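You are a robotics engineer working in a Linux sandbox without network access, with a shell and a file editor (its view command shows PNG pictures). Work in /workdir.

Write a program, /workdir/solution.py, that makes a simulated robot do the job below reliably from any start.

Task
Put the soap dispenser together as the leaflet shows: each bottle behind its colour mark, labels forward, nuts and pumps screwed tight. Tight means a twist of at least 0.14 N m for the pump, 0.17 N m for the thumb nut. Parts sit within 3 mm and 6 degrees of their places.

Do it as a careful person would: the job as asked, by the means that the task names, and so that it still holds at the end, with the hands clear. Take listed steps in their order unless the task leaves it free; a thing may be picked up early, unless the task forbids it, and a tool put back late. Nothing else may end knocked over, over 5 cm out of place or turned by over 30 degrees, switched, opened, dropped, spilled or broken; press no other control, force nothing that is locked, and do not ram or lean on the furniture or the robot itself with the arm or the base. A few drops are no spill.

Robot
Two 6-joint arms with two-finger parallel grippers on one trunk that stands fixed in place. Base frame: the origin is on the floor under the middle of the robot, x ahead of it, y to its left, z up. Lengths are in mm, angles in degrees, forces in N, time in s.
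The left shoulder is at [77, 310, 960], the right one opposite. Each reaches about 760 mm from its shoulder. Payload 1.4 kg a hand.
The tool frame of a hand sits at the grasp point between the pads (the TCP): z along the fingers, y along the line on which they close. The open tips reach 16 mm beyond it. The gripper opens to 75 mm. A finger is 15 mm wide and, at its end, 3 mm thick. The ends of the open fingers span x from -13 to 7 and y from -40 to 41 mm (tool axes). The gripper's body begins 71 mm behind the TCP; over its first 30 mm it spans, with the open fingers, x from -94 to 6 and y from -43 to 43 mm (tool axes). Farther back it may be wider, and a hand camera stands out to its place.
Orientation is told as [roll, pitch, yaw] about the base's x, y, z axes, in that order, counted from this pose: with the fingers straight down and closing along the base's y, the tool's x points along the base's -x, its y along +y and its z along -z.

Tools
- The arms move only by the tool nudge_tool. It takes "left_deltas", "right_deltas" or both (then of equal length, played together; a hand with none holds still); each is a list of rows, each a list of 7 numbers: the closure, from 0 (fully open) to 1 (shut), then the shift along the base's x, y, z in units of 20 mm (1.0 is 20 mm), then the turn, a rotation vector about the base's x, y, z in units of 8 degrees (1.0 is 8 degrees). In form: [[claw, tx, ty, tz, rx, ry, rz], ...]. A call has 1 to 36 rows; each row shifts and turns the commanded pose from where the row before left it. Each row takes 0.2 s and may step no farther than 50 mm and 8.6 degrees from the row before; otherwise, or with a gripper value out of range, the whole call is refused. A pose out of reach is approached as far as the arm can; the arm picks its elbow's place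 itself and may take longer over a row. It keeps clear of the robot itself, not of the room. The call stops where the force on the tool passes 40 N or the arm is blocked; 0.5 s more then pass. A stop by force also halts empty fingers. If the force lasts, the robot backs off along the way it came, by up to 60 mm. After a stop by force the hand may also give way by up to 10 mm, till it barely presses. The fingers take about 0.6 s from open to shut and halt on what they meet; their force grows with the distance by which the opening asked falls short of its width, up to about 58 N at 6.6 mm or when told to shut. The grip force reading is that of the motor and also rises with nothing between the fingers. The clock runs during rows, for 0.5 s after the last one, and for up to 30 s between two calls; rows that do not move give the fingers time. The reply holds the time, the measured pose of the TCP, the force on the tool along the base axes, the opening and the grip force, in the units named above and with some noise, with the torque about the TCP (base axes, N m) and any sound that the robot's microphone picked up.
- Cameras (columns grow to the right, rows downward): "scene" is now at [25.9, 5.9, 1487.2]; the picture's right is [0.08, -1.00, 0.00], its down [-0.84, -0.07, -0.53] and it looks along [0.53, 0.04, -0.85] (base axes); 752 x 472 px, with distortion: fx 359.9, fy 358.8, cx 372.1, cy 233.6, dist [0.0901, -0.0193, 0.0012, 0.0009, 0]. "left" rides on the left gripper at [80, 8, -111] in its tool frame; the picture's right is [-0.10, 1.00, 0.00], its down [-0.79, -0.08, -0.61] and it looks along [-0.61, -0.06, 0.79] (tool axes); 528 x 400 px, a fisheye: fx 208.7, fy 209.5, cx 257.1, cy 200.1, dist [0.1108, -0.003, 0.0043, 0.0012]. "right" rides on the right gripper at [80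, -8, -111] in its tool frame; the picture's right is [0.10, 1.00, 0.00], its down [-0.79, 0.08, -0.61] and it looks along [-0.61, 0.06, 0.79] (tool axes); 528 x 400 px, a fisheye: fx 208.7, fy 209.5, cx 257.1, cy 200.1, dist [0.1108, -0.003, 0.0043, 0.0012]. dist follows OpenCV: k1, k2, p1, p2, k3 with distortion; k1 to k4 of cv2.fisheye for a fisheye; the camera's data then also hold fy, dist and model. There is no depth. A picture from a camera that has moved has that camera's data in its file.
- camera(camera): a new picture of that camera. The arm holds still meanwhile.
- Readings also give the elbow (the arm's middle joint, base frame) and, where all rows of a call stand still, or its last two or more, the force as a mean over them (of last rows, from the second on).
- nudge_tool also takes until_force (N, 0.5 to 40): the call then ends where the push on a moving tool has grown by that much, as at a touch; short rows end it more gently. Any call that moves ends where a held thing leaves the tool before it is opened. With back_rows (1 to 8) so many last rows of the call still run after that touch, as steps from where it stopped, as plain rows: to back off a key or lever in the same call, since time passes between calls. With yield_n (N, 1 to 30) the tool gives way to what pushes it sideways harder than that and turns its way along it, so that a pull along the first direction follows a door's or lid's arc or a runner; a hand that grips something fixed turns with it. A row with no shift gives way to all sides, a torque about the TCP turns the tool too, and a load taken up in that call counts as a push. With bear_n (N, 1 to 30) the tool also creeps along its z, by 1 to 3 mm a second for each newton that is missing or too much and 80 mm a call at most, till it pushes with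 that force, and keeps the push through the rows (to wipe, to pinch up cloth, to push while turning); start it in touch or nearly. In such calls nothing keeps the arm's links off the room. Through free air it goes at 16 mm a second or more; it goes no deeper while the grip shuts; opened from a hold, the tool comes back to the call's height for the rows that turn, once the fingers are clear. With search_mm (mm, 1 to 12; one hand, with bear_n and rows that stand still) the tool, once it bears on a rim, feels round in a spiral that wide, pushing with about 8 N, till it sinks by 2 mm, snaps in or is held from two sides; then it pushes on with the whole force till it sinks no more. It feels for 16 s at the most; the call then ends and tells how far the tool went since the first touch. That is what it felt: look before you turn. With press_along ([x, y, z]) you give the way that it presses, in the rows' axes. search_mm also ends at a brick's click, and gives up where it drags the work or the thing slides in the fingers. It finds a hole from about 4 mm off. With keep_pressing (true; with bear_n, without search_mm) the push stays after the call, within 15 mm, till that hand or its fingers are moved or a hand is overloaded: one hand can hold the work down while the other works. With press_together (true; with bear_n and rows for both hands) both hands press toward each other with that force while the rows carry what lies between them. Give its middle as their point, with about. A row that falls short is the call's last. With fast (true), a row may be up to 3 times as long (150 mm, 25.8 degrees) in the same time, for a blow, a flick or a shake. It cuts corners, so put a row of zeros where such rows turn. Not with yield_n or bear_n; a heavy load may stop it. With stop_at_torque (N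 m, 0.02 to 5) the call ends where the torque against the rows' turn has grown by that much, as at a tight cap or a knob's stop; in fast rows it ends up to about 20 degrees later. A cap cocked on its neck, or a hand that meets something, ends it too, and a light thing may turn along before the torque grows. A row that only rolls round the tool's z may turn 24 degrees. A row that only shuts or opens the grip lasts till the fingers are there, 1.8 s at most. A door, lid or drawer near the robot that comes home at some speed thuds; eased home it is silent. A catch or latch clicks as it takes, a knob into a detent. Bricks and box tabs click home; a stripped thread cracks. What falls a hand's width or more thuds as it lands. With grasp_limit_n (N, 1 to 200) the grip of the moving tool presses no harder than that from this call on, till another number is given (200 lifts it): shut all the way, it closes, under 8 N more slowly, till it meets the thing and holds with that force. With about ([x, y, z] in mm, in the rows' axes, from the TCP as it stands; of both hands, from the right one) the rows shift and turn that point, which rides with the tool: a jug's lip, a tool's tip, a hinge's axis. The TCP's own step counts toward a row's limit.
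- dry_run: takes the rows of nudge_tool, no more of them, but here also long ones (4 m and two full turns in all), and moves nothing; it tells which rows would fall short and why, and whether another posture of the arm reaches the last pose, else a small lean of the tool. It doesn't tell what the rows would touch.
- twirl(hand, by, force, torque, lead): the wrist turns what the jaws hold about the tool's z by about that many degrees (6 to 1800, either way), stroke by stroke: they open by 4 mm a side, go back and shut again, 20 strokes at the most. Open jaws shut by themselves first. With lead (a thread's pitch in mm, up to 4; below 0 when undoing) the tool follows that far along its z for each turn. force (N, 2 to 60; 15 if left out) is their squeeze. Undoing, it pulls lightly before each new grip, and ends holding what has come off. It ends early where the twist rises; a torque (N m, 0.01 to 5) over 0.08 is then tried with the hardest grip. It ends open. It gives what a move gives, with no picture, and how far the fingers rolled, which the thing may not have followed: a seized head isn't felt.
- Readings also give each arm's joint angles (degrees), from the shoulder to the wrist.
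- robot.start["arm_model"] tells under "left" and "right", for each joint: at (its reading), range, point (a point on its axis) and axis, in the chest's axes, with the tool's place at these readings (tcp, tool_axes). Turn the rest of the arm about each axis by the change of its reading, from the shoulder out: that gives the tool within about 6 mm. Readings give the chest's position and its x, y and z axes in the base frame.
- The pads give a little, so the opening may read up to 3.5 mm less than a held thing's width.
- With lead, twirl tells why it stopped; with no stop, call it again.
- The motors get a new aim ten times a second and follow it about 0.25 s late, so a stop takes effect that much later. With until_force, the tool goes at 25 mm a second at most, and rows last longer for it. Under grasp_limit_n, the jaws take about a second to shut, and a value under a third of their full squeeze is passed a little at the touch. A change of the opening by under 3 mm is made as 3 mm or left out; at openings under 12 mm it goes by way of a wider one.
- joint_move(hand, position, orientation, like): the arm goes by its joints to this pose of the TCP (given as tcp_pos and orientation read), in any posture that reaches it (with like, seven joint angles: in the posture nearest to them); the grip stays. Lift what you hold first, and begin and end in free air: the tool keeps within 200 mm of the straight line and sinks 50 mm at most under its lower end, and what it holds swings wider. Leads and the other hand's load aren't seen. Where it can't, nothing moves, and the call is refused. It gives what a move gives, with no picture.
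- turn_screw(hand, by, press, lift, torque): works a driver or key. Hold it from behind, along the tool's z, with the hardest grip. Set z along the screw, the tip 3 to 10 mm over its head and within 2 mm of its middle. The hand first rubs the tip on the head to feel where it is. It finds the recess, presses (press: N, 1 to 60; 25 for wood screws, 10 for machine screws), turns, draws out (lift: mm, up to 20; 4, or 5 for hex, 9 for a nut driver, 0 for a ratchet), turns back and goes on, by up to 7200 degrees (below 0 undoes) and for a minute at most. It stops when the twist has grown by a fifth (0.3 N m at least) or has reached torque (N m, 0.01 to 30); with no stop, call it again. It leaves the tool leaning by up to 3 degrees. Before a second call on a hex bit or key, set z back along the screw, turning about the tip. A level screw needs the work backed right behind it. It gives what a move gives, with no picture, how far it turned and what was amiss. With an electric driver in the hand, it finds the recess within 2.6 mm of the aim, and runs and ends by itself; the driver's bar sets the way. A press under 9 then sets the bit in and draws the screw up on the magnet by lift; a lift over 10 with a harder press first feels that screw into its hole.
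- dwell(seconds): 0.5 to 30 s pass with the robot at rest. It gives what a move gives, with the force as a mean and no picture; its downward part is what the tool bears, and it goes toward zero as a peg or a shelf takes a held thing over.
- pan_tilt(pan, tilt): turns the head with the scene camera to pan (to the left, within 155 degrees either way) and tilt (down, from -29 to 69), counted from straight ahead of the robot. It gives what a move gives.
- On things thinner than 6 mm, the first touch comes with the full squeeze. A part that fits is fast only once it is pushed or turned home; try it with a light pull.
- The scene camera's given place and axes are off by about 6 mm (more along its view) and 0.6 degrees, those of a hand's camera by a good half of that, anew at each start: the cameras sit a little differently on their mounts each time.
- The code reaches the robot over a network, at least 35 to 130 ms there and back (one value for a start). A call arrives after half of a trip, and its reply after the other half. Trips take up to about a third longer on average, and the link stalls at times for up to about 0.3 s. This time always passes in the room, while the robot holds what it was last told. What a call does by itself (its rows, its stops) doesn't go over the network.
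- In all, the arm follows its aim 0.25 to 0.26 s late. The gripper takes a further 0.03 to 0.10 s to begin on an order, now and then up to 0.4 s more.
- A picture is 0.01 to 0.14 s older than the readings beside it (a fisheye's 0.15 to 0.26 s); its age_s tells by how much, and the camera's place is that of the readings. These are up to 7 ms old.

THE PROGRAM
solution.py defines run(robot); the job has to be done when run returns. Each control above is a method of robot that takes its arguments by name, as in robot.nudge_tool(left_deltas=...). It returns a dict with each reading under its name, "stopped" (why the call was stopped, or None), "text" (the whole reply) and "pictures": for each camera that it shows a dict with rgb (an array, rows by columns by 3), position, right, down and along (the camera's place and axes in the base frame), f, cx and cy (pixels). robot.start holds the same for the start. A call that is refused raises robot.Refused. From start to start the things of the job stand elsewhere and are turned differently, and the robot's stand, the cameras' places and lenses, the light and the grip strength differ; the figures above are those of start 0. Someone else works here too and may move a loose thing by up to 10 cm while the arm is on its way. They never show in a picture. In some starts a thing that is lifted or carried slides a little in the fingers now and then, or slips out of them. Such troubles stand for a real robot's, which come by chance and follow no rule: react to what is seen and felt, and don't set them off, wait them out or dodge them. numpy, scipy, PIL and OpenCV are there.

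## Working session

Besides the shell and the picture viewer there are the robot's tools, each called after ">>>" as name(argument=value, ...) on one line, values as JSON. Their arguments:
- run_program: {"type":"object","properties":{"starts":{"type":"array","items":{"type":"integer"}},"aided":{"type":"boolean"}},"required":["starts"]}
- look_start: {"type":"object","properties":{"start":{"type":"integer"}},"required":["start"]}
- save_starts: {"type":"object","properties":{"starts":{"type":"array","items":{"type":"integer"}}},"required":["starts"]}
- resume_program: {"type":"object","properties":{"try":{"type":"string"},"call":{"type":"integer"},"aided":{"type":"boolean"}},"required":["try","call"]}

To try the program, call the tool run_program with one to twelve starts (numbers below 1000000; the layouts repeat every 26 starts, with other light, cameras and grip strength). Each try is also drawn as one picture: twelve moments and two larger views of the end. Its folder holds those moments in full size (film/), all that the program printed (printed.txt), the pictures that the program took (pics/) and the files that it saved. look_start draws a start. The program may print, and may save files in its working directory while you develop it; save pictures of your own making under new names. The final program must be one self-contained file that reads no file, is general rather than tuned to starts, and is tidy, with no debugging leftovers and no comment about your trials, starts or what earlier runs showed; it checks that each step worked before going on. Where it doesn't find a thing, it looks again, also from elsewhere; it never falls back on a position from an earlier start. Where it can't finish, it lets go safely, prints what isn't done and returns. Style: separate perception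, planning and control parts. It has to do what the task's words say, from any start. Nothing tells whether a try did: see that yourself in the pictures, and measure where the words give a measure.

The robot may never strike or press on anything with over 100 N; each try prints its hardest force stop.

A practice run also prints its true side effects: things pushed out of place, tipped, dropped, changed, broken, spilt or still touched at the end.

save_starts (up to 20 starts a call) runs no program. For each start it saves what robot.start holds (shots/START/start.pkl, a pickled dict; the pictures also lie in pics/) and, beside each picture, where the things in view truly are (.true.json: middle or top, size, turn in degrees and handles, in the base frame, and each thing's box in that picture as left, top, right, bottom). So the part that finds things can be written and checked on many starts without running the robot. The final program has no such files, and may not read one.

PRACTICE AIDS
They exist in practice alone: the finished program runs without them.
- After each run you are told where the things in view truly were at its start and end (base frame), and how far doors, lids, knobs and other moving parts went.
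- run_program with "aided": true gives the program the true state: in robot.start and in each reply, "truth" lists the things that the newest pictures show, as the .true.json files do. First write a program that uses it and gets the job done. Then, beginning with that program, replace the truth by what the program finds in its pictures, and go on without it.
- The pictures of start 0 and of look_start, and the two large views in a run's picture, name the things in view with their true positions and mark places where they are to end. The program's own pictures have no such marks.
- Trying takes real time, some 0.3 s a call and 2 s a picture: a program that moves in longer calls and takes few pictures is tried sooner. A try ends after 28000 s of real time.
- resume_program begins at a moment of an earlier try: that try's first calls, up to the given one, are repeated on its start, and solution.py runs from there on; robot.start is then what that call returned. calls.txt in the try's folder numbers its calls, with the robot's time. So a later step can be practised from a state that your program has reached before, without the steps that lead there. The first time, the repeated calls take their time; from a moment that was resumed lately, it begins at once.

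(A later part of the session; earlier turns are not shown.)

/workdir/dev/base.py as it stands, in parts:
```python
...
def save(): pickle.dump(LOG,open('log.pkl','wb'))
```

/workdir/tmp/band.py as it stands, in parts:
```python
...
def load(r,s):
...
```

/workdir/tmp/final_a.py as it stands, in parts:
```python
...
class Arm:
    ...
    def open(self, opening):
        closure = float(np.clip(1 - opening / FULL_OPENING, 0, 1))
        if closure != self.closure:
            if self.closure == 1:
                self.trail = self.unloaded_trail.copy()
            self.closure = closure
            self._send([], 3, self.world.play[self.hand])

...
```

View /workdir/runs/046_start220/film.png

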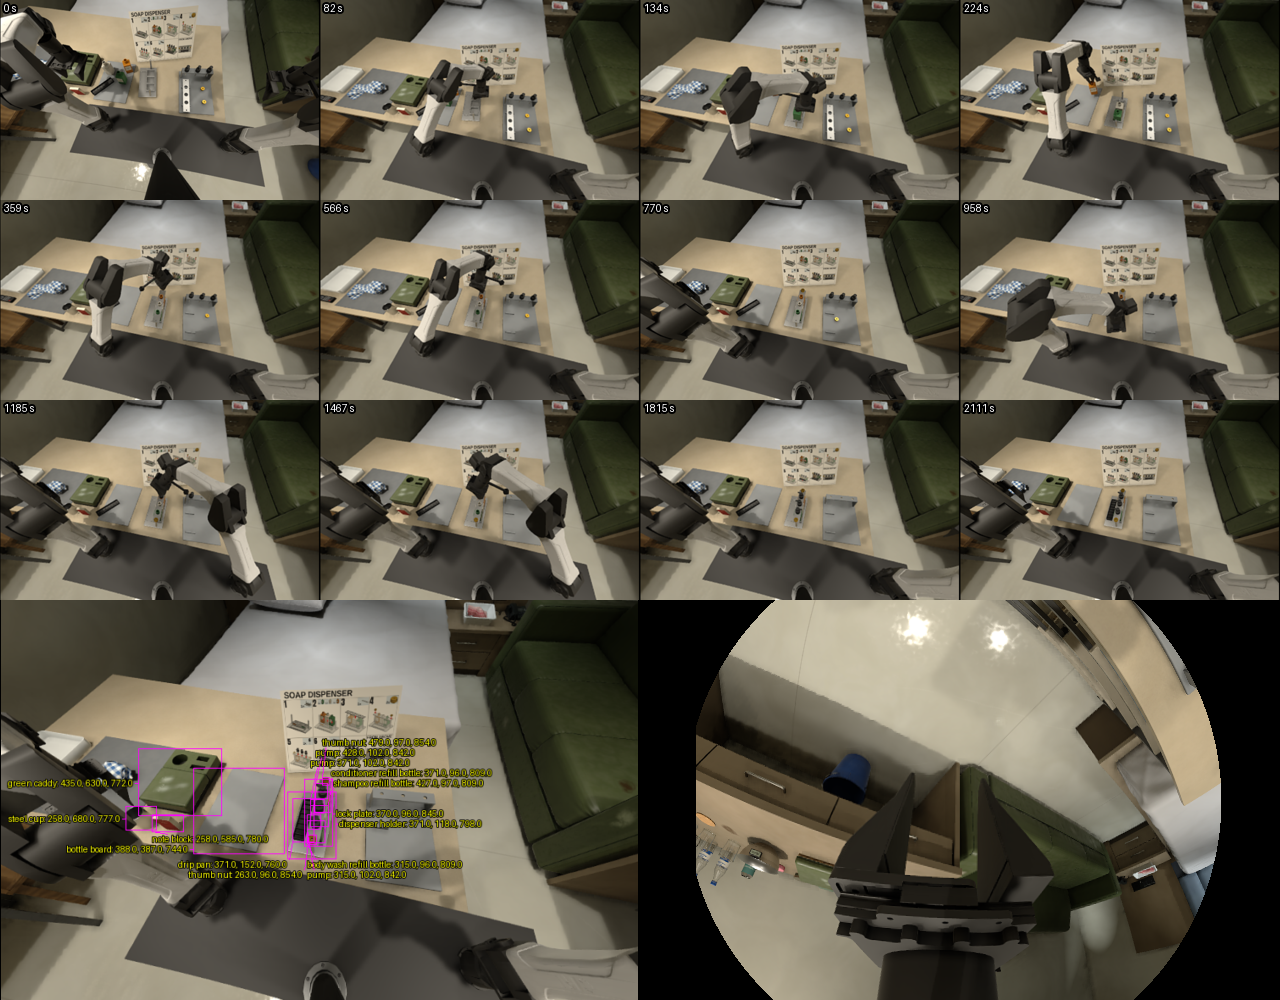

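```bash
cd /workdir; for d in runs/046_start2*; do stat -c '%n %y' $d/film.png; done; stat -c '%n %y' runs/045_start219/film.png; sed -n 365,456p src/m8_hands.py; sed -n 320,356p src/m9_job.py; sed -n 398,409p src/m9_job.py
```

```text
runs/046_start220/film.png 1970-01-01 00:00:00.000000000 +0000
runs/046_start221/film.png 1970-01-01 00:00:00.000000000 +0000
runs/046_start222/film.png 1970-01-01 00:00:00.000000000 +0000
runs/046_start223/film.png 1970-01-01 00:00:00.000000000 +0000
runs/046_start224/film.png 1970-01-01 00:00:00.000000000 +0000
runs/046_start225/film.png 1970-01-01 00:00:00.000000000 +0000
runs/046_start226/film.png 1970-01-01 00:00:00.000000000 +0000
runs/046_start227/film.png 1970-01-01 00:00:00.000000000 +0000
runs/046_start228/film.png 1970-01-01 00:00:00.000000000 +0000
runs/046_start229/film.png 1970-01-01 00:00:00.000000000 +0000
runs/046_start230/film.png 1970-01-01 00:00:00.000000000 +0000
runs/046_start231/film.png 1970-01-01 00:00:00.000000000 +0000
runs/045_start219/film.png 1970-01-01 00:00:00.000000000 +0000
            self.arm.slide(self._around(self.yaw), self._around(self.yaw, self.rise), 8)

    def _believe_turned(self, angle, sunk, spread):
        pose = moved(z=-sunk) @ self.world.pose(self.name, "holder") @ turned(z=angle)
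        self.world.put(self.name, pose, spread, "holder")

    def find_nozzle(self):
        """Look at a pump from three sides, as its black nozzle does not show against its own collar."""
        watch, evidence = self.hands.watch, []
        for yaw in np.linspace(self.last + 35, self.first - 35, 3):
            self._swing_to(yaw)
            view = watch.picture(self.hand)
            watch.learn(view)
            evidence.append(nozzle_evidence(self.world, view, self.name))
        off = wrap(nozzle_yaw(np.mean(evidence, 0), self.turn) - self.turn)
        self._believe_turned(off / 2 if abs(off) < 9 else off, 0, (0.5, 0.5, 0.5, 0.5, 0.5, 2))

    def point(self, goal):
        """Turn a pump that stands at the start of its thread to this yaw in the holder, if it lets itself be turned.

        It is screwed in a little first. Unscrewed from there, it leaves the thread and turns freely anticlockwise.
        """
        for _ in range(2):
            left = (goal - self.turn - 5) % 360 + 5
            left -= self._turn_by(-40, self.thread.press)
            while left > 1:
                went = self._turn_by(left, 2)
                if not went:
                    self.find_nozzle()
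                    return
                left -= went
            if abs(wrap(goal - self.turn)) < 4.5:
                return

    def _turn_by(self, angle, press):
        """Turn by this angle, aiming so much too low, as far as one stroke goes freely. Returns how far that was."""
        self._grip(np.sign(angle), self.kind.force)
        start, went = self.yaw, 0.0
        yaws = steps_to(start, np.clip(start + angle, self.last, self.first))
        for chunk in np.array_split(yaws, 1 + (len(yaws) - 1) // 3):
            self.arm.move([self._around(yaw, -press) for yaw in chunk], free=False)
            self.yaw = chunk[-1]
            if abs(self.arm.twist) > TIGHT:
                break
            went = self.yaw - start
        self._believe_turned(went, 0, (0.5, 0.5, 0.5, 0.5, 0.5, 2))
        self._release()
        return went

    def tighten(self):
        """Screw the part down until it resists with the twist that counts as tight."""
        force = 32.0
        for count in range(int(16 / self.thread.pitch) + 6):
            self._grip(-1, force)
            twists = self._stroke(1 if count else self.thread.press)
            self._release()
            if self.height < self.thread.start - 3:
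                self.hands.watch.fixed.add(self.name)
            if self.height < 2.5 and (twists > TIGHT).sum() > 1:
                self.arm.withdraw((0, 0, self.hover + 8 - self.rise))
                return
            if (twists > TIGHT / 2).sum() > 1:
                if force > 50:
                    break
                force += 10
        raise Trouble(f"the {self.name} did not come tight")

    def _stroke(self, press):
        """Turn clockwise, aiming so much too low, in small chunks near the seat. Returns the twists met."""
        arm, thread, start = self.arm, self.thread, self.yaw
        if press > 1:
            arm.slide(self._around(start), self._around(start, -press), 2, free=False)
        descent = thread.pitch / 360
        free_run = (self.height - 0.7 - 0.4 * thread.pitch) / descent
        followed, twists = 0.0, np.zeros(0)
        while self.yaw > self.last + 2 and (twists > TIGHT).sum() < 2:
            left = free_run - (start - self.yaw)
            free = left > 2 * thread.chunk and max(self.recent_twists) < TIGHT / 2
            chunk = min(90.0, left) if free else thread.chunk / (1 + 0.7 * (twists > TIGHT).any())
            end = max(self.last, self.yaw - chunk)
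            arm.move([self._around(yaw, (yaw - start) * descent - press) for yaw in steps_to(self.yaw, end)],
                     free=False)
            twists = np.append(twists, arm.twist - np.median(self.free_twists))
            self.recent_twists = [*self.recent_twists[-3:], twists[-1]]
            if free and twists[-1] < TIGHT:
                self.free_twists.append(arm.twist)
            followed += (self.yaw - end) * (twists[-1] < TIGHT)
            self.yaw = end
        self._believe_turned(-followed, followed * descent, (0.5, 0.5, 0.3 * thread.pitch, 0.3, 0.3, 6))
        return twists


    def neck_seat(self, bottle, yaw=0.0):
        """Where a pump sits on a bottle, in the holder's frame."""
        return upright(*carry(self.world.pose(bottle, "holder"), (0, 0, SHOULDER))[:2], THREADS["pump"].seat, yaw)

    def fit_pump(self, name):
        """The pumps go on from the bottle farthest from their board, so the hand need not reach over one."""
        world, hands = self.world, self.hands
        self.locate("holder", name, *MARKS)
        bottle = next((bottle for bottle in MARKS if self.is_threaded(name, self.neck_seat(bottle), 11)), None)
        if bottle is None:
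            bare = [bottle for bottle in MARKS
                    if not any(self.is_threaded(pump, self.neck_seat(bottle), 11) for pump in PUMPS)]
            bottle = max(bare, key=lambda bottle: length(world.pose(bottle)[:3, 3] - shoulder("right")))
            plan = self.plan(name, [self.ways_to(self.neck_seat(bottle, -yaw), (TUBE_FEED.hover + 6, 0), yaw / 60)
                                    for yaw in range(10, 360, 10)])

            def seat():
                return world.pose("holder") @ self.neck_seat(bottle, heading(plan.way.seat))

            hands.take(name, plan)
            hands.bring(plan.hand, name, moved(z=TUBE_FEED.hover + 6) @ seat())
            hands.feed(plan.hand, name, seat, np.array([(0, 0, -TUBE), (0, 0, 0)]), TUBE_FEED)
            hands.shift(plan.hand, name, moved(z=TUBE_FEED.steps[-1][0]) @ seat(), moved(z=NECK_TOP + 9) @ seat(), 6)
            hands.hook_on(plan.hand, name, seat)
            hands.leave_on_thread(plan.hand, name, seat(), 0, 0)
            world.loosen(bottle, spread_on_plane(0.5, 1.5))
            self.watch.see(plan.hand, name)
            if not self.is_threaded(name, self.neck_seat(bottle), 11):
                raise Trouble("it does not stand on the neck")
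        screwing = Screwing(hands, name)
        screwing.find_nozzle()
        if screwing.height > 5.5:
            screwing.point(NOZZLE_START)
        world.loosen(bottle, spread_on_plane(0.5, 1.5))
        screwing.tighten()
        world.loosen(bottle, spread_on_plane(0.5, 1.5))

        self.inspect(hand, "pan")

    def check(self):
        self.hands.park(*SIDE)
        gone = self.watch.learn(self.watch.picture("scene"))[1]
        amiss = [name for name in gone if not name.endswith("board")]
        if amiss:
            raise Trouble("the head camera does not show in place: " + ", ".join(amiss))


def run(robot):
    Job(robot).run()
```

```bash
cd /workdir && ls runs/046_start220/pics/*.png | tail -70 | xargs -n1 basename | tr '\n' ' '; echo; awk '{print substr($0,1,110)}' runs/046_start220/calls.txt | sed -n '1,3p;700,800p'
```

```text
625_left.png 641_left.png 647_right.png 649_right.png 655_right.png 658_right.png 660_right.png 662_right.png 665_right.png 667_right.png 672_right.png 676_right.png 681_left.png 682_left.png 684_left.png 686_left.png 689_left.png 697_left.png 700_left.png 715_left.png 718_left.png 724_left.png 729_left.png 737_left.png 741_left.png 748_left.png 751_left.png 758_left.png 762_left.png 778_left.png 781_left.png 797_left.png 803_right.png 806_right.png 812_right.png 814_right.png 815_right.png 817_right.png 819_right.png 824_right.png 828_right.png 834_left.png 835_left.png 837_left.png 839_left.png 841_left.png 848_left.png 851_left.png 866_left.png 869_left.png 875_left.png 878_left.png 887_left.png 890_left.png 897_left.png 901_left.png 908_left.png 911_left.png 927_left.png 931_left.png 945_left.png 950_left.png 952_left.png 958_left.png 960_left.png 964_left.png 969_left.png 973_left.png 976_left.png 978_scene.png 
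1 4.1 s nudge_tool
2 7.9 s nudge_tool
3 9.1 s pan_tilt
700 1671.0 s camera
701 1673.8 s nudge_tool
702 1680.0 s nudge_tool
703 1682.6 s nudge_tool
704 1682.7 s camera
705 1685.9 s nudge_tool
706 1687.8 s nudge_tool
707 1690.5 s nudge_tool
708 1691.8 s nudge_tool
709 1693.2 s nudge_tool
710 1694.6 s nudge_tool
711 1696.0 s nudge_tool
712 1697.3 s nudge_tool
713 1698.8 s nudge_tool
714 1700.2 s nudge_tool
715 1701.5 s nudge_tool
716 1702.9 s nudge_tool
717 1704.3 s nudge_tool
718 1705.7 s nudge_tool
719 1707.1 s nudge_tool
720 1707.1 s camera
721 1710.0 s nudge_tool
722 1715.9 s nudge_tool
723 1716.0 s camera
724 1719.4 s nudge_tool
725 1721.6 s nudge_tool
726 1723.0 s nudge_tool
727 1724.3 s nudge_tool
728 1725.7 s nudge_tool
729 1727.1 s nudge_tool
730 1728.5 s nudge_tool
731 1729.8 s nudge_tool
732 1731.2 s nudge_tool
733 1732.6 s nudge_tool
734 1734.2 s nudge_tool
735 1735.6 s nudge_tool
736 1737.0 s nudge_tool
737 1738.3 s nudge_tool
738 1738.4 s camera
739 1741.2 s nudge_tool
740 1743.0 s nudge_tool
741 1751.1 s nudge_tool
742 1751.9 s nudge_tool
743 1758.8 s nudge_tool
744 1758.8 s camera
745 1761.7 s nudge_tool
746 1764.3 s nudge_tool
747 1764.4 s camera
748 1766.8 s nudge_tool
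749 1769.0 s nudge_tool
750 1770.4 s nudge_tool
751 1771.9 s nudge_tool
752 1774.1 s nudge_tool
753 1774.2 s camera
754 1780.5 s nudge_tool
755 1780.6 s camera
756 1782.0 s camera
757 1785.4 s nudge_tool
758 1785.5 s camera
759 1789.0 s nudge_tool
760 1789.0 s camera
761 1792.3 s nudge_tool
762 1793.8 s nudge_tool
763 1796.4 s nudge_tool
764 1798.0 s nudge_tool
765 1798.1 s camera
766 1800.9 s nudge_tool
767 1802.7 s nudge_tool
768 1804.9 s nudge_tool
769 1805.0 s camera
770 1814.5 s nudge_tool
771 1816.9 s nudge_tool
772 1824.8 s nudge_tool
773 1825.9 s nudge_tool
774 1826.0 s camera
775 1826.9 s camera
776 1831.2 s nudge_tool
777 1831.2 s camera
778 1835.3 s nudge_tool
779 1835.3 s camera
780 1838.2 s nudge_tool
781 1838.3 s camera
782 1841.7 s nudge_tool
783 1843.5 s nudge_tool
784 1845.1 s nudge_tool
785 1846.7 s nudge_tool
786 1848.0 s nudge_tool
787 1849.4 s nudge_tool
788 1849.5 s camera
789 1852.4 s nudge_tool
790 1858.8 s nudge_tool
791 1858.8 s camera
792 1862.1 s nudge_tool
793 1863.9 s nudge_tool
794 1865.5 s nudge_tool
795 1867.0 s nudge_tool
796 1868.6 s nudge_tool
797 1870.2 s nudge_tool
798 1871.8 s nudge_tool
799 1873.4 s nudge_tool
800 1875.0 s nudge_tool
```

```bash
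cd /workdir; python3 - <<'E'
import glob,json,os,numpy as np,cv2
from PIL import Image,ImageDraw
fs=sorted(glob.glob('runs/046_start220/pics/*_left.png'))+sorted(glob.glob('runs/046_start220/pics/*_right.png'))
fs.sort(key=lambda f:int(os.path.basename(f).split('_')[0]))
j=json.load(open(fs[5][:-4]+'.json'));print(j)
sel=[f for f in fs if 440<=int(os.path.basename(f).split('_')[0])<=665]
print([os.path.basename(f)[:-4] for f in sel])
E
```

```text
{'position': [287.9, 279.2, 1053.5], 'right': [-0.7294, 0.6718, -0.1294], 'down': [0.4415, 0.6067, 0.6611], 'along': [0.5226, 0.4251, -0.7391], 'f': 208.7, 'cx': 257.1, 'cy': 200.1, 'fy': 209.5, 'dist': [0.1108, -0.003, 0.0043, 0.0012], 'model': 'fisheye', 'age_s': 0.193}
['448_left', '456_left', '465_left', '480_left', '487_right', '489_right', '495_right', '497_right', '500_right', '502_right', '504_right', '507_right', '509_right', '514_right', '519_right', '524_left', '525_left', '527_left', '529_left', '533_left', '540_left', '544_left', '561_left', '564_left', '570_left', '574_left', '581_left', '585_left', '592_left', '595_left', '602_left', '605_left', '622_left', '625_left', '641_left', '647_right', '649_right', '655_right', '658_right', '660_right', '662_right', '665_right']
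```

```bash
cd /workdir && python3 - <<'E'
import glob,json,os,numpy as np,cv2
from PIL import Image,ImageDraw
def proj(j,p):
    q=np.array([j['right'],j['down'],j['along']])@(np.array(p,float)-j['position'])
    r=np.hypot(q[0],q[1]);t=np.arctan2(r,q[2]);k=j['dist'];d=t*(1+k[0]*t**2+k[1]*t**4+k[2]*t**6+k[3]*t**8)
    return j['cx']+j['f']*d*q[0]/r,j['cy']+j['fy']*d*q[1]/r
names=['519_right','524_left','525_left','527_left','529_left','533_left','540_left','544_left','561_left','564_left','570_left','574_left','581_left','585_left','592_left','595_left','602_left','605_left','622_left','625_left','641_left','682_left','837_left','976_left']
W=Image.new('RGB',(6*260,4*260))
for i,n in enumerate(names):
    f='runs/046_start220/pics/'+n;j=json.load(open(f+'.json'));u,v=proj(j,(427,97,880))
    im=Image.open(f+'.png').convert('RGB').crop((int(u-65),int(v-65),int(u+65),int(v+65))).resize((260,260),Image.BICUBIC)
    im=Image.fromarray((255*(np.array(im)/255.)**0.6).astype('uint8'));ImageDraw.Draw(im).text((3,3),n,fill=(255,255,0));W.paste(im,(i%6*260,i//6*260))
W.save('tmp/b.png')
E
grep -n "def nozzle_evidence" -A42 src/m*.py | cut -d- -f3- | head -70; grep -n "NOZZLE_START" src/m*.py
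```

```text
src/m5_finder.py:289:def nozzle_evidence(world, view, name):
    """For each yaw in the holder, how much of a pump's nozzle would then lie on black in this picture."""
    pose = world.pose(name) @ turned(z=-heading(world.pose(name, "holder")))
    return view.paint_share("black", np.array([carry(pose @ turned(z=yaw), NOZZLE_TIP) for yaw in NOZZLE_YAWS]))


def nozzle_yaw(evidence, believed):
    """The yaw with the most evidence round it. Those near the believed one count for more."""
    near = np.exp(-(wrap(NOZZLE_YAWS[:, None] - NOZZLE_YAWS) / 8) ** 2)
    return NOZZLE_YAWS[np.argmax(near @ evidence / near.sum(1) + 0.13 * (abs(wrap(NOZZLE_YAWS - believed)) < 20))]


class Watch:
    """Takes the pictures, and keeps the world and what is known of the labels up to date."""

    def __init__(self, robot, world):
        self.robot, self.world = robot, world
        self.labels = {name: np.zeros(4) for name in MARKS}
        self.refuted, self.suspects = {name: [] for name in THINGS}, set()
        self.strays = []          # parts that have left the place where they were last known to be
        self.fixed = set()        # parts that can no longer leave the holder
        self.blanks = {hand: world.copy().view(robot.start["pictures"][hand], hand) for hand in SIDE}

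    def picture(self, camera):
        return self.world.view(self.robot.camera(camera=camera)["pictures"][camera], camera)

    def imagine(self, hand, tool):
        """The view that a hand's camera would have from a tool pose."""
        view = copy.copy(self.blanks[hand])
        view.tool, view.pose = tool, tool @ self.world.pose(hand + " camera", hand)
        return view

    def learn(self, view):
        """Learn from a picture. Returns the things that it confirms, and those that have gone from their places."""
        world = self.world
        before = world.state.copy(), world.covariance.copy()
        matches = world.observe(view)
        standing = [match for name, match in matches.items() if world.parent(name) not in SIDE and match.share > 0.15]
        if standing and np.mean([match.quality for match in standing]) < 0.55:
            world.state, world.covariance = before
            world.doubt_camera(view.camera)
            if "holder" in matches:
                world.loosen("holder", JOLT)
src/m9_job.py:15:NOZZLE_START = 17.0       # a pump is tight after two turns and this much more
src/m9_job.py:352:            screwing.point(NOZZLE_START)
```

View /workdir/tmp/b.png

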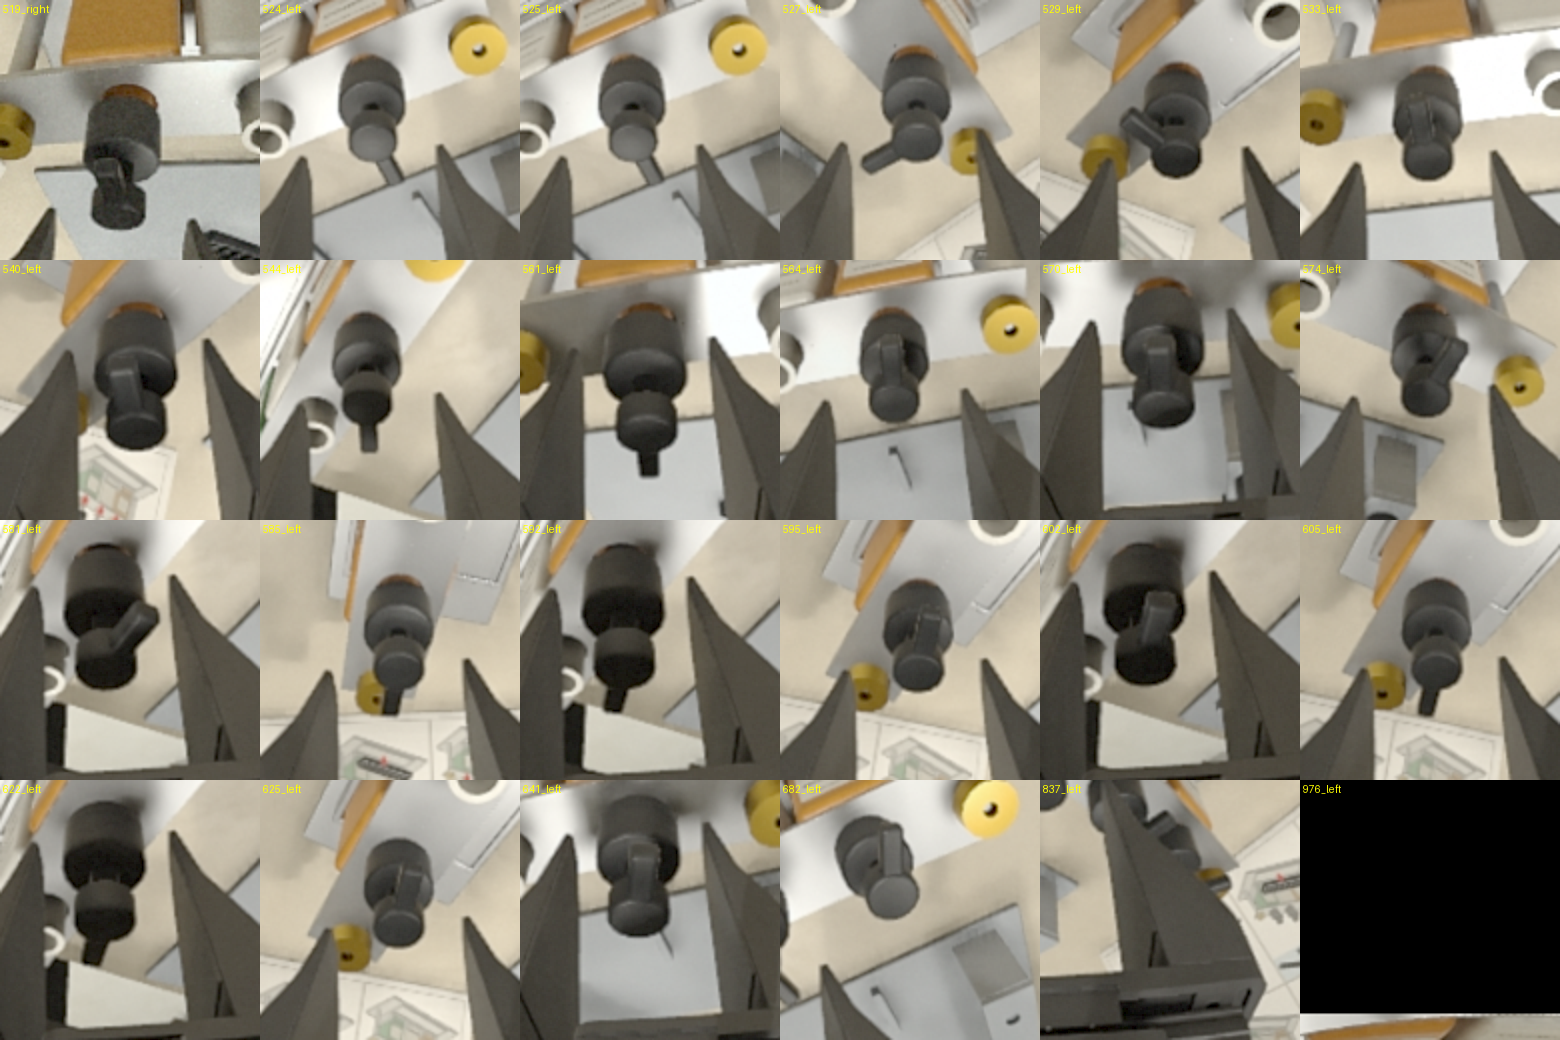

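```bash
cd /workdir && python3 - <<'E'
import glob,json,os,numpy as np
from PIL import Image,ImageDraw
def num(f): return int(os.path.basename(f).split('_')[0])
for s in (220,225,227,231):
    print(s,[num(f) for f in sorted(glob.glob(f'runs/046_start{s}/pics/*_scene.png'),key=num)])
rows=[]
W=Image.new('RGB',(6*300,4*220))
for r,(s,lo,hi) in enumerate(((231,5,200),(225,120,420),(227,120,420),(220,240,480))):
    fs=[f for f in sorted(glob.glob(f'runs/046_start{s}/pics/*_scene.png'),key=num) if lo<=num(f)<=hi]
    idx=np.unique(np.linspace(0,len(fs)-1,6).round().astype(int))
    for c,i in enumerate(idx):
        f=fs[i];j=json.load(open(f[:-4]+'.json'))
        q=np.array([j['right'],j['down'],j['along']])@(np.array((410,220 if s==231 else -30,780.))-j['position'])
        u,v=j['cx']+j['f']*q[0]/q[2],j['cy']+j['f']*q[1]/q[2]
        im=Image.open(f).convert('RGB').crop((int(u-135),int(v-99),int(u+135),int(v+99))).resize((300,220),Image.BICUBIC)
        ImageDraw.Draw(im).text((3,3),f'{s} {num(f)}',fill=(255,0,0));W.paste(im,(c*300,r*220))
W.save('tmp/c.png')
E
md5sum solution.py tmp/final_a.py; grep -c "open(\|truth" solution.py
```

```text
220 [0, 5, 325, 326, 355, 978]
225 [0, 5, 227, 1079]
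227 [0, 6, 187, 188, 876]
231 [0, 5, 59, 60, 998]
ccbc4f207cc60646910d075762130d08  solution.py
ccbc4f207cc60646910d075762130d08  tmp/final_a.py
7
```

View /workdir/tmp/c.png

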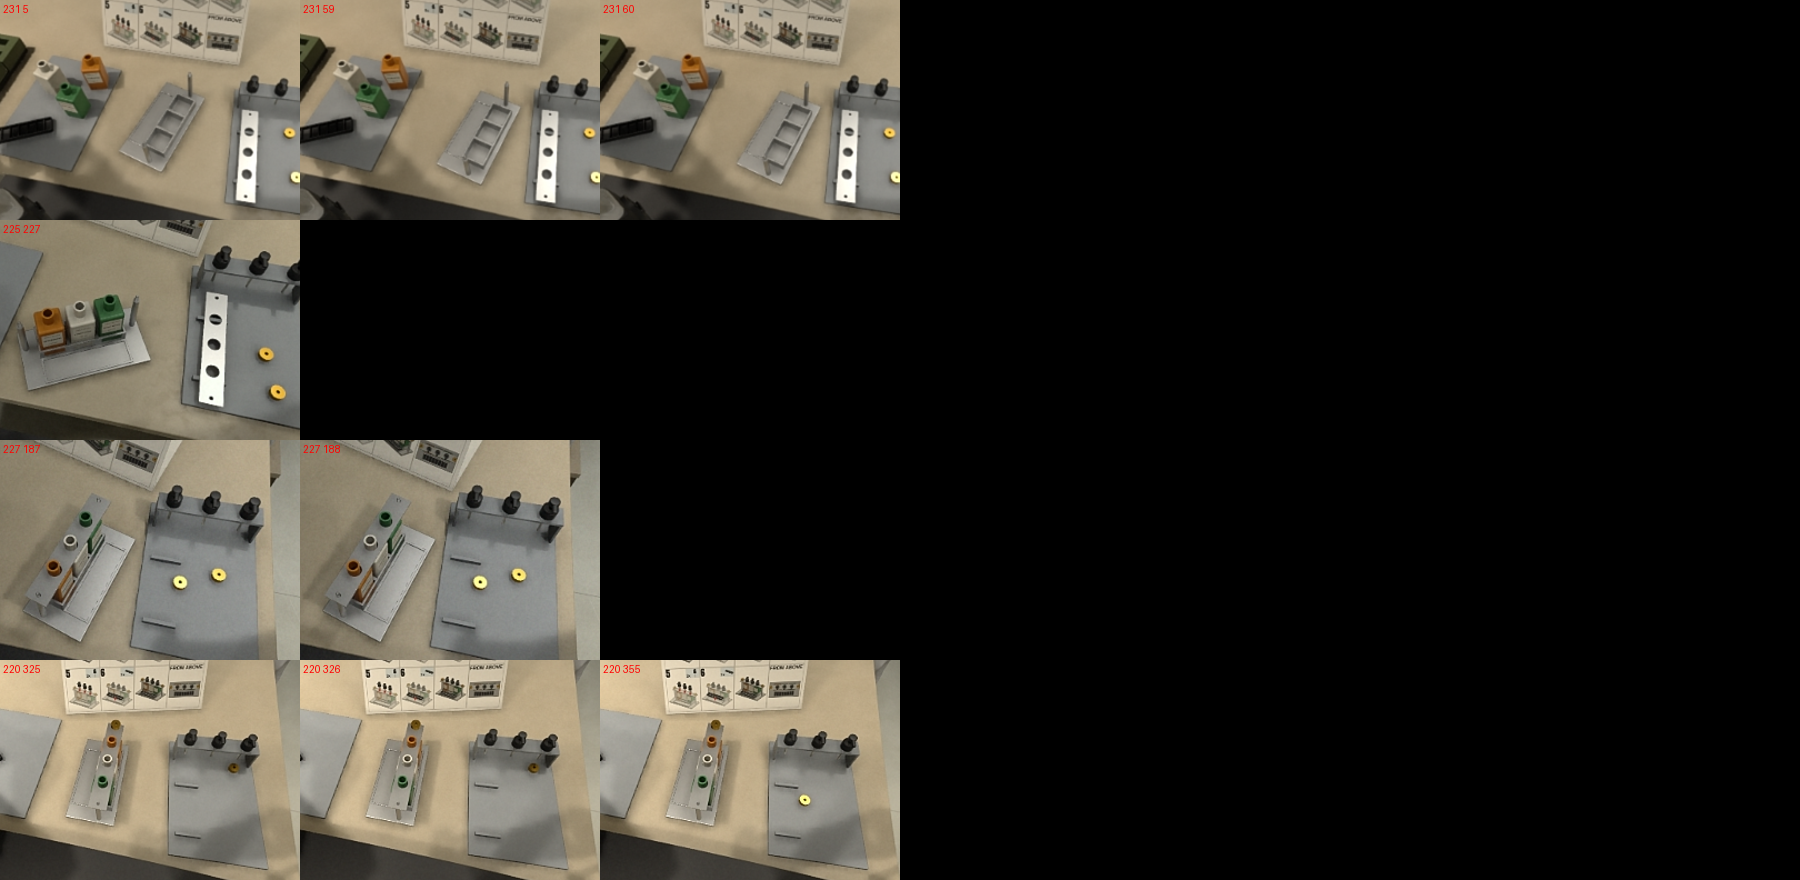

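```bash
cd /workdir && grep -n "open(\|truth" solution.py; python3 -c "import ast;ast.parse(open('solution.py').read());print('parses')"; grep -n "^import\|^from" solution.py
```

```text
1869:    def open(self, opening):
1980:        self.arms[hand].open(kind.opening)
2043:        arm.open(kind.opening)
2182:                arm.open(arm.opening + 16)
2223:            self.arm.open(self.kind.opening)
2242:        self.arm.open(self.kind.opening)
2407:            self.hands.arms[hand].open(FULL_OPENING)
parses
11:import contextlib
12:import copy
13:import itertools
14:from collections import namedtuple
16:import cv2
17:import numpy as np
```

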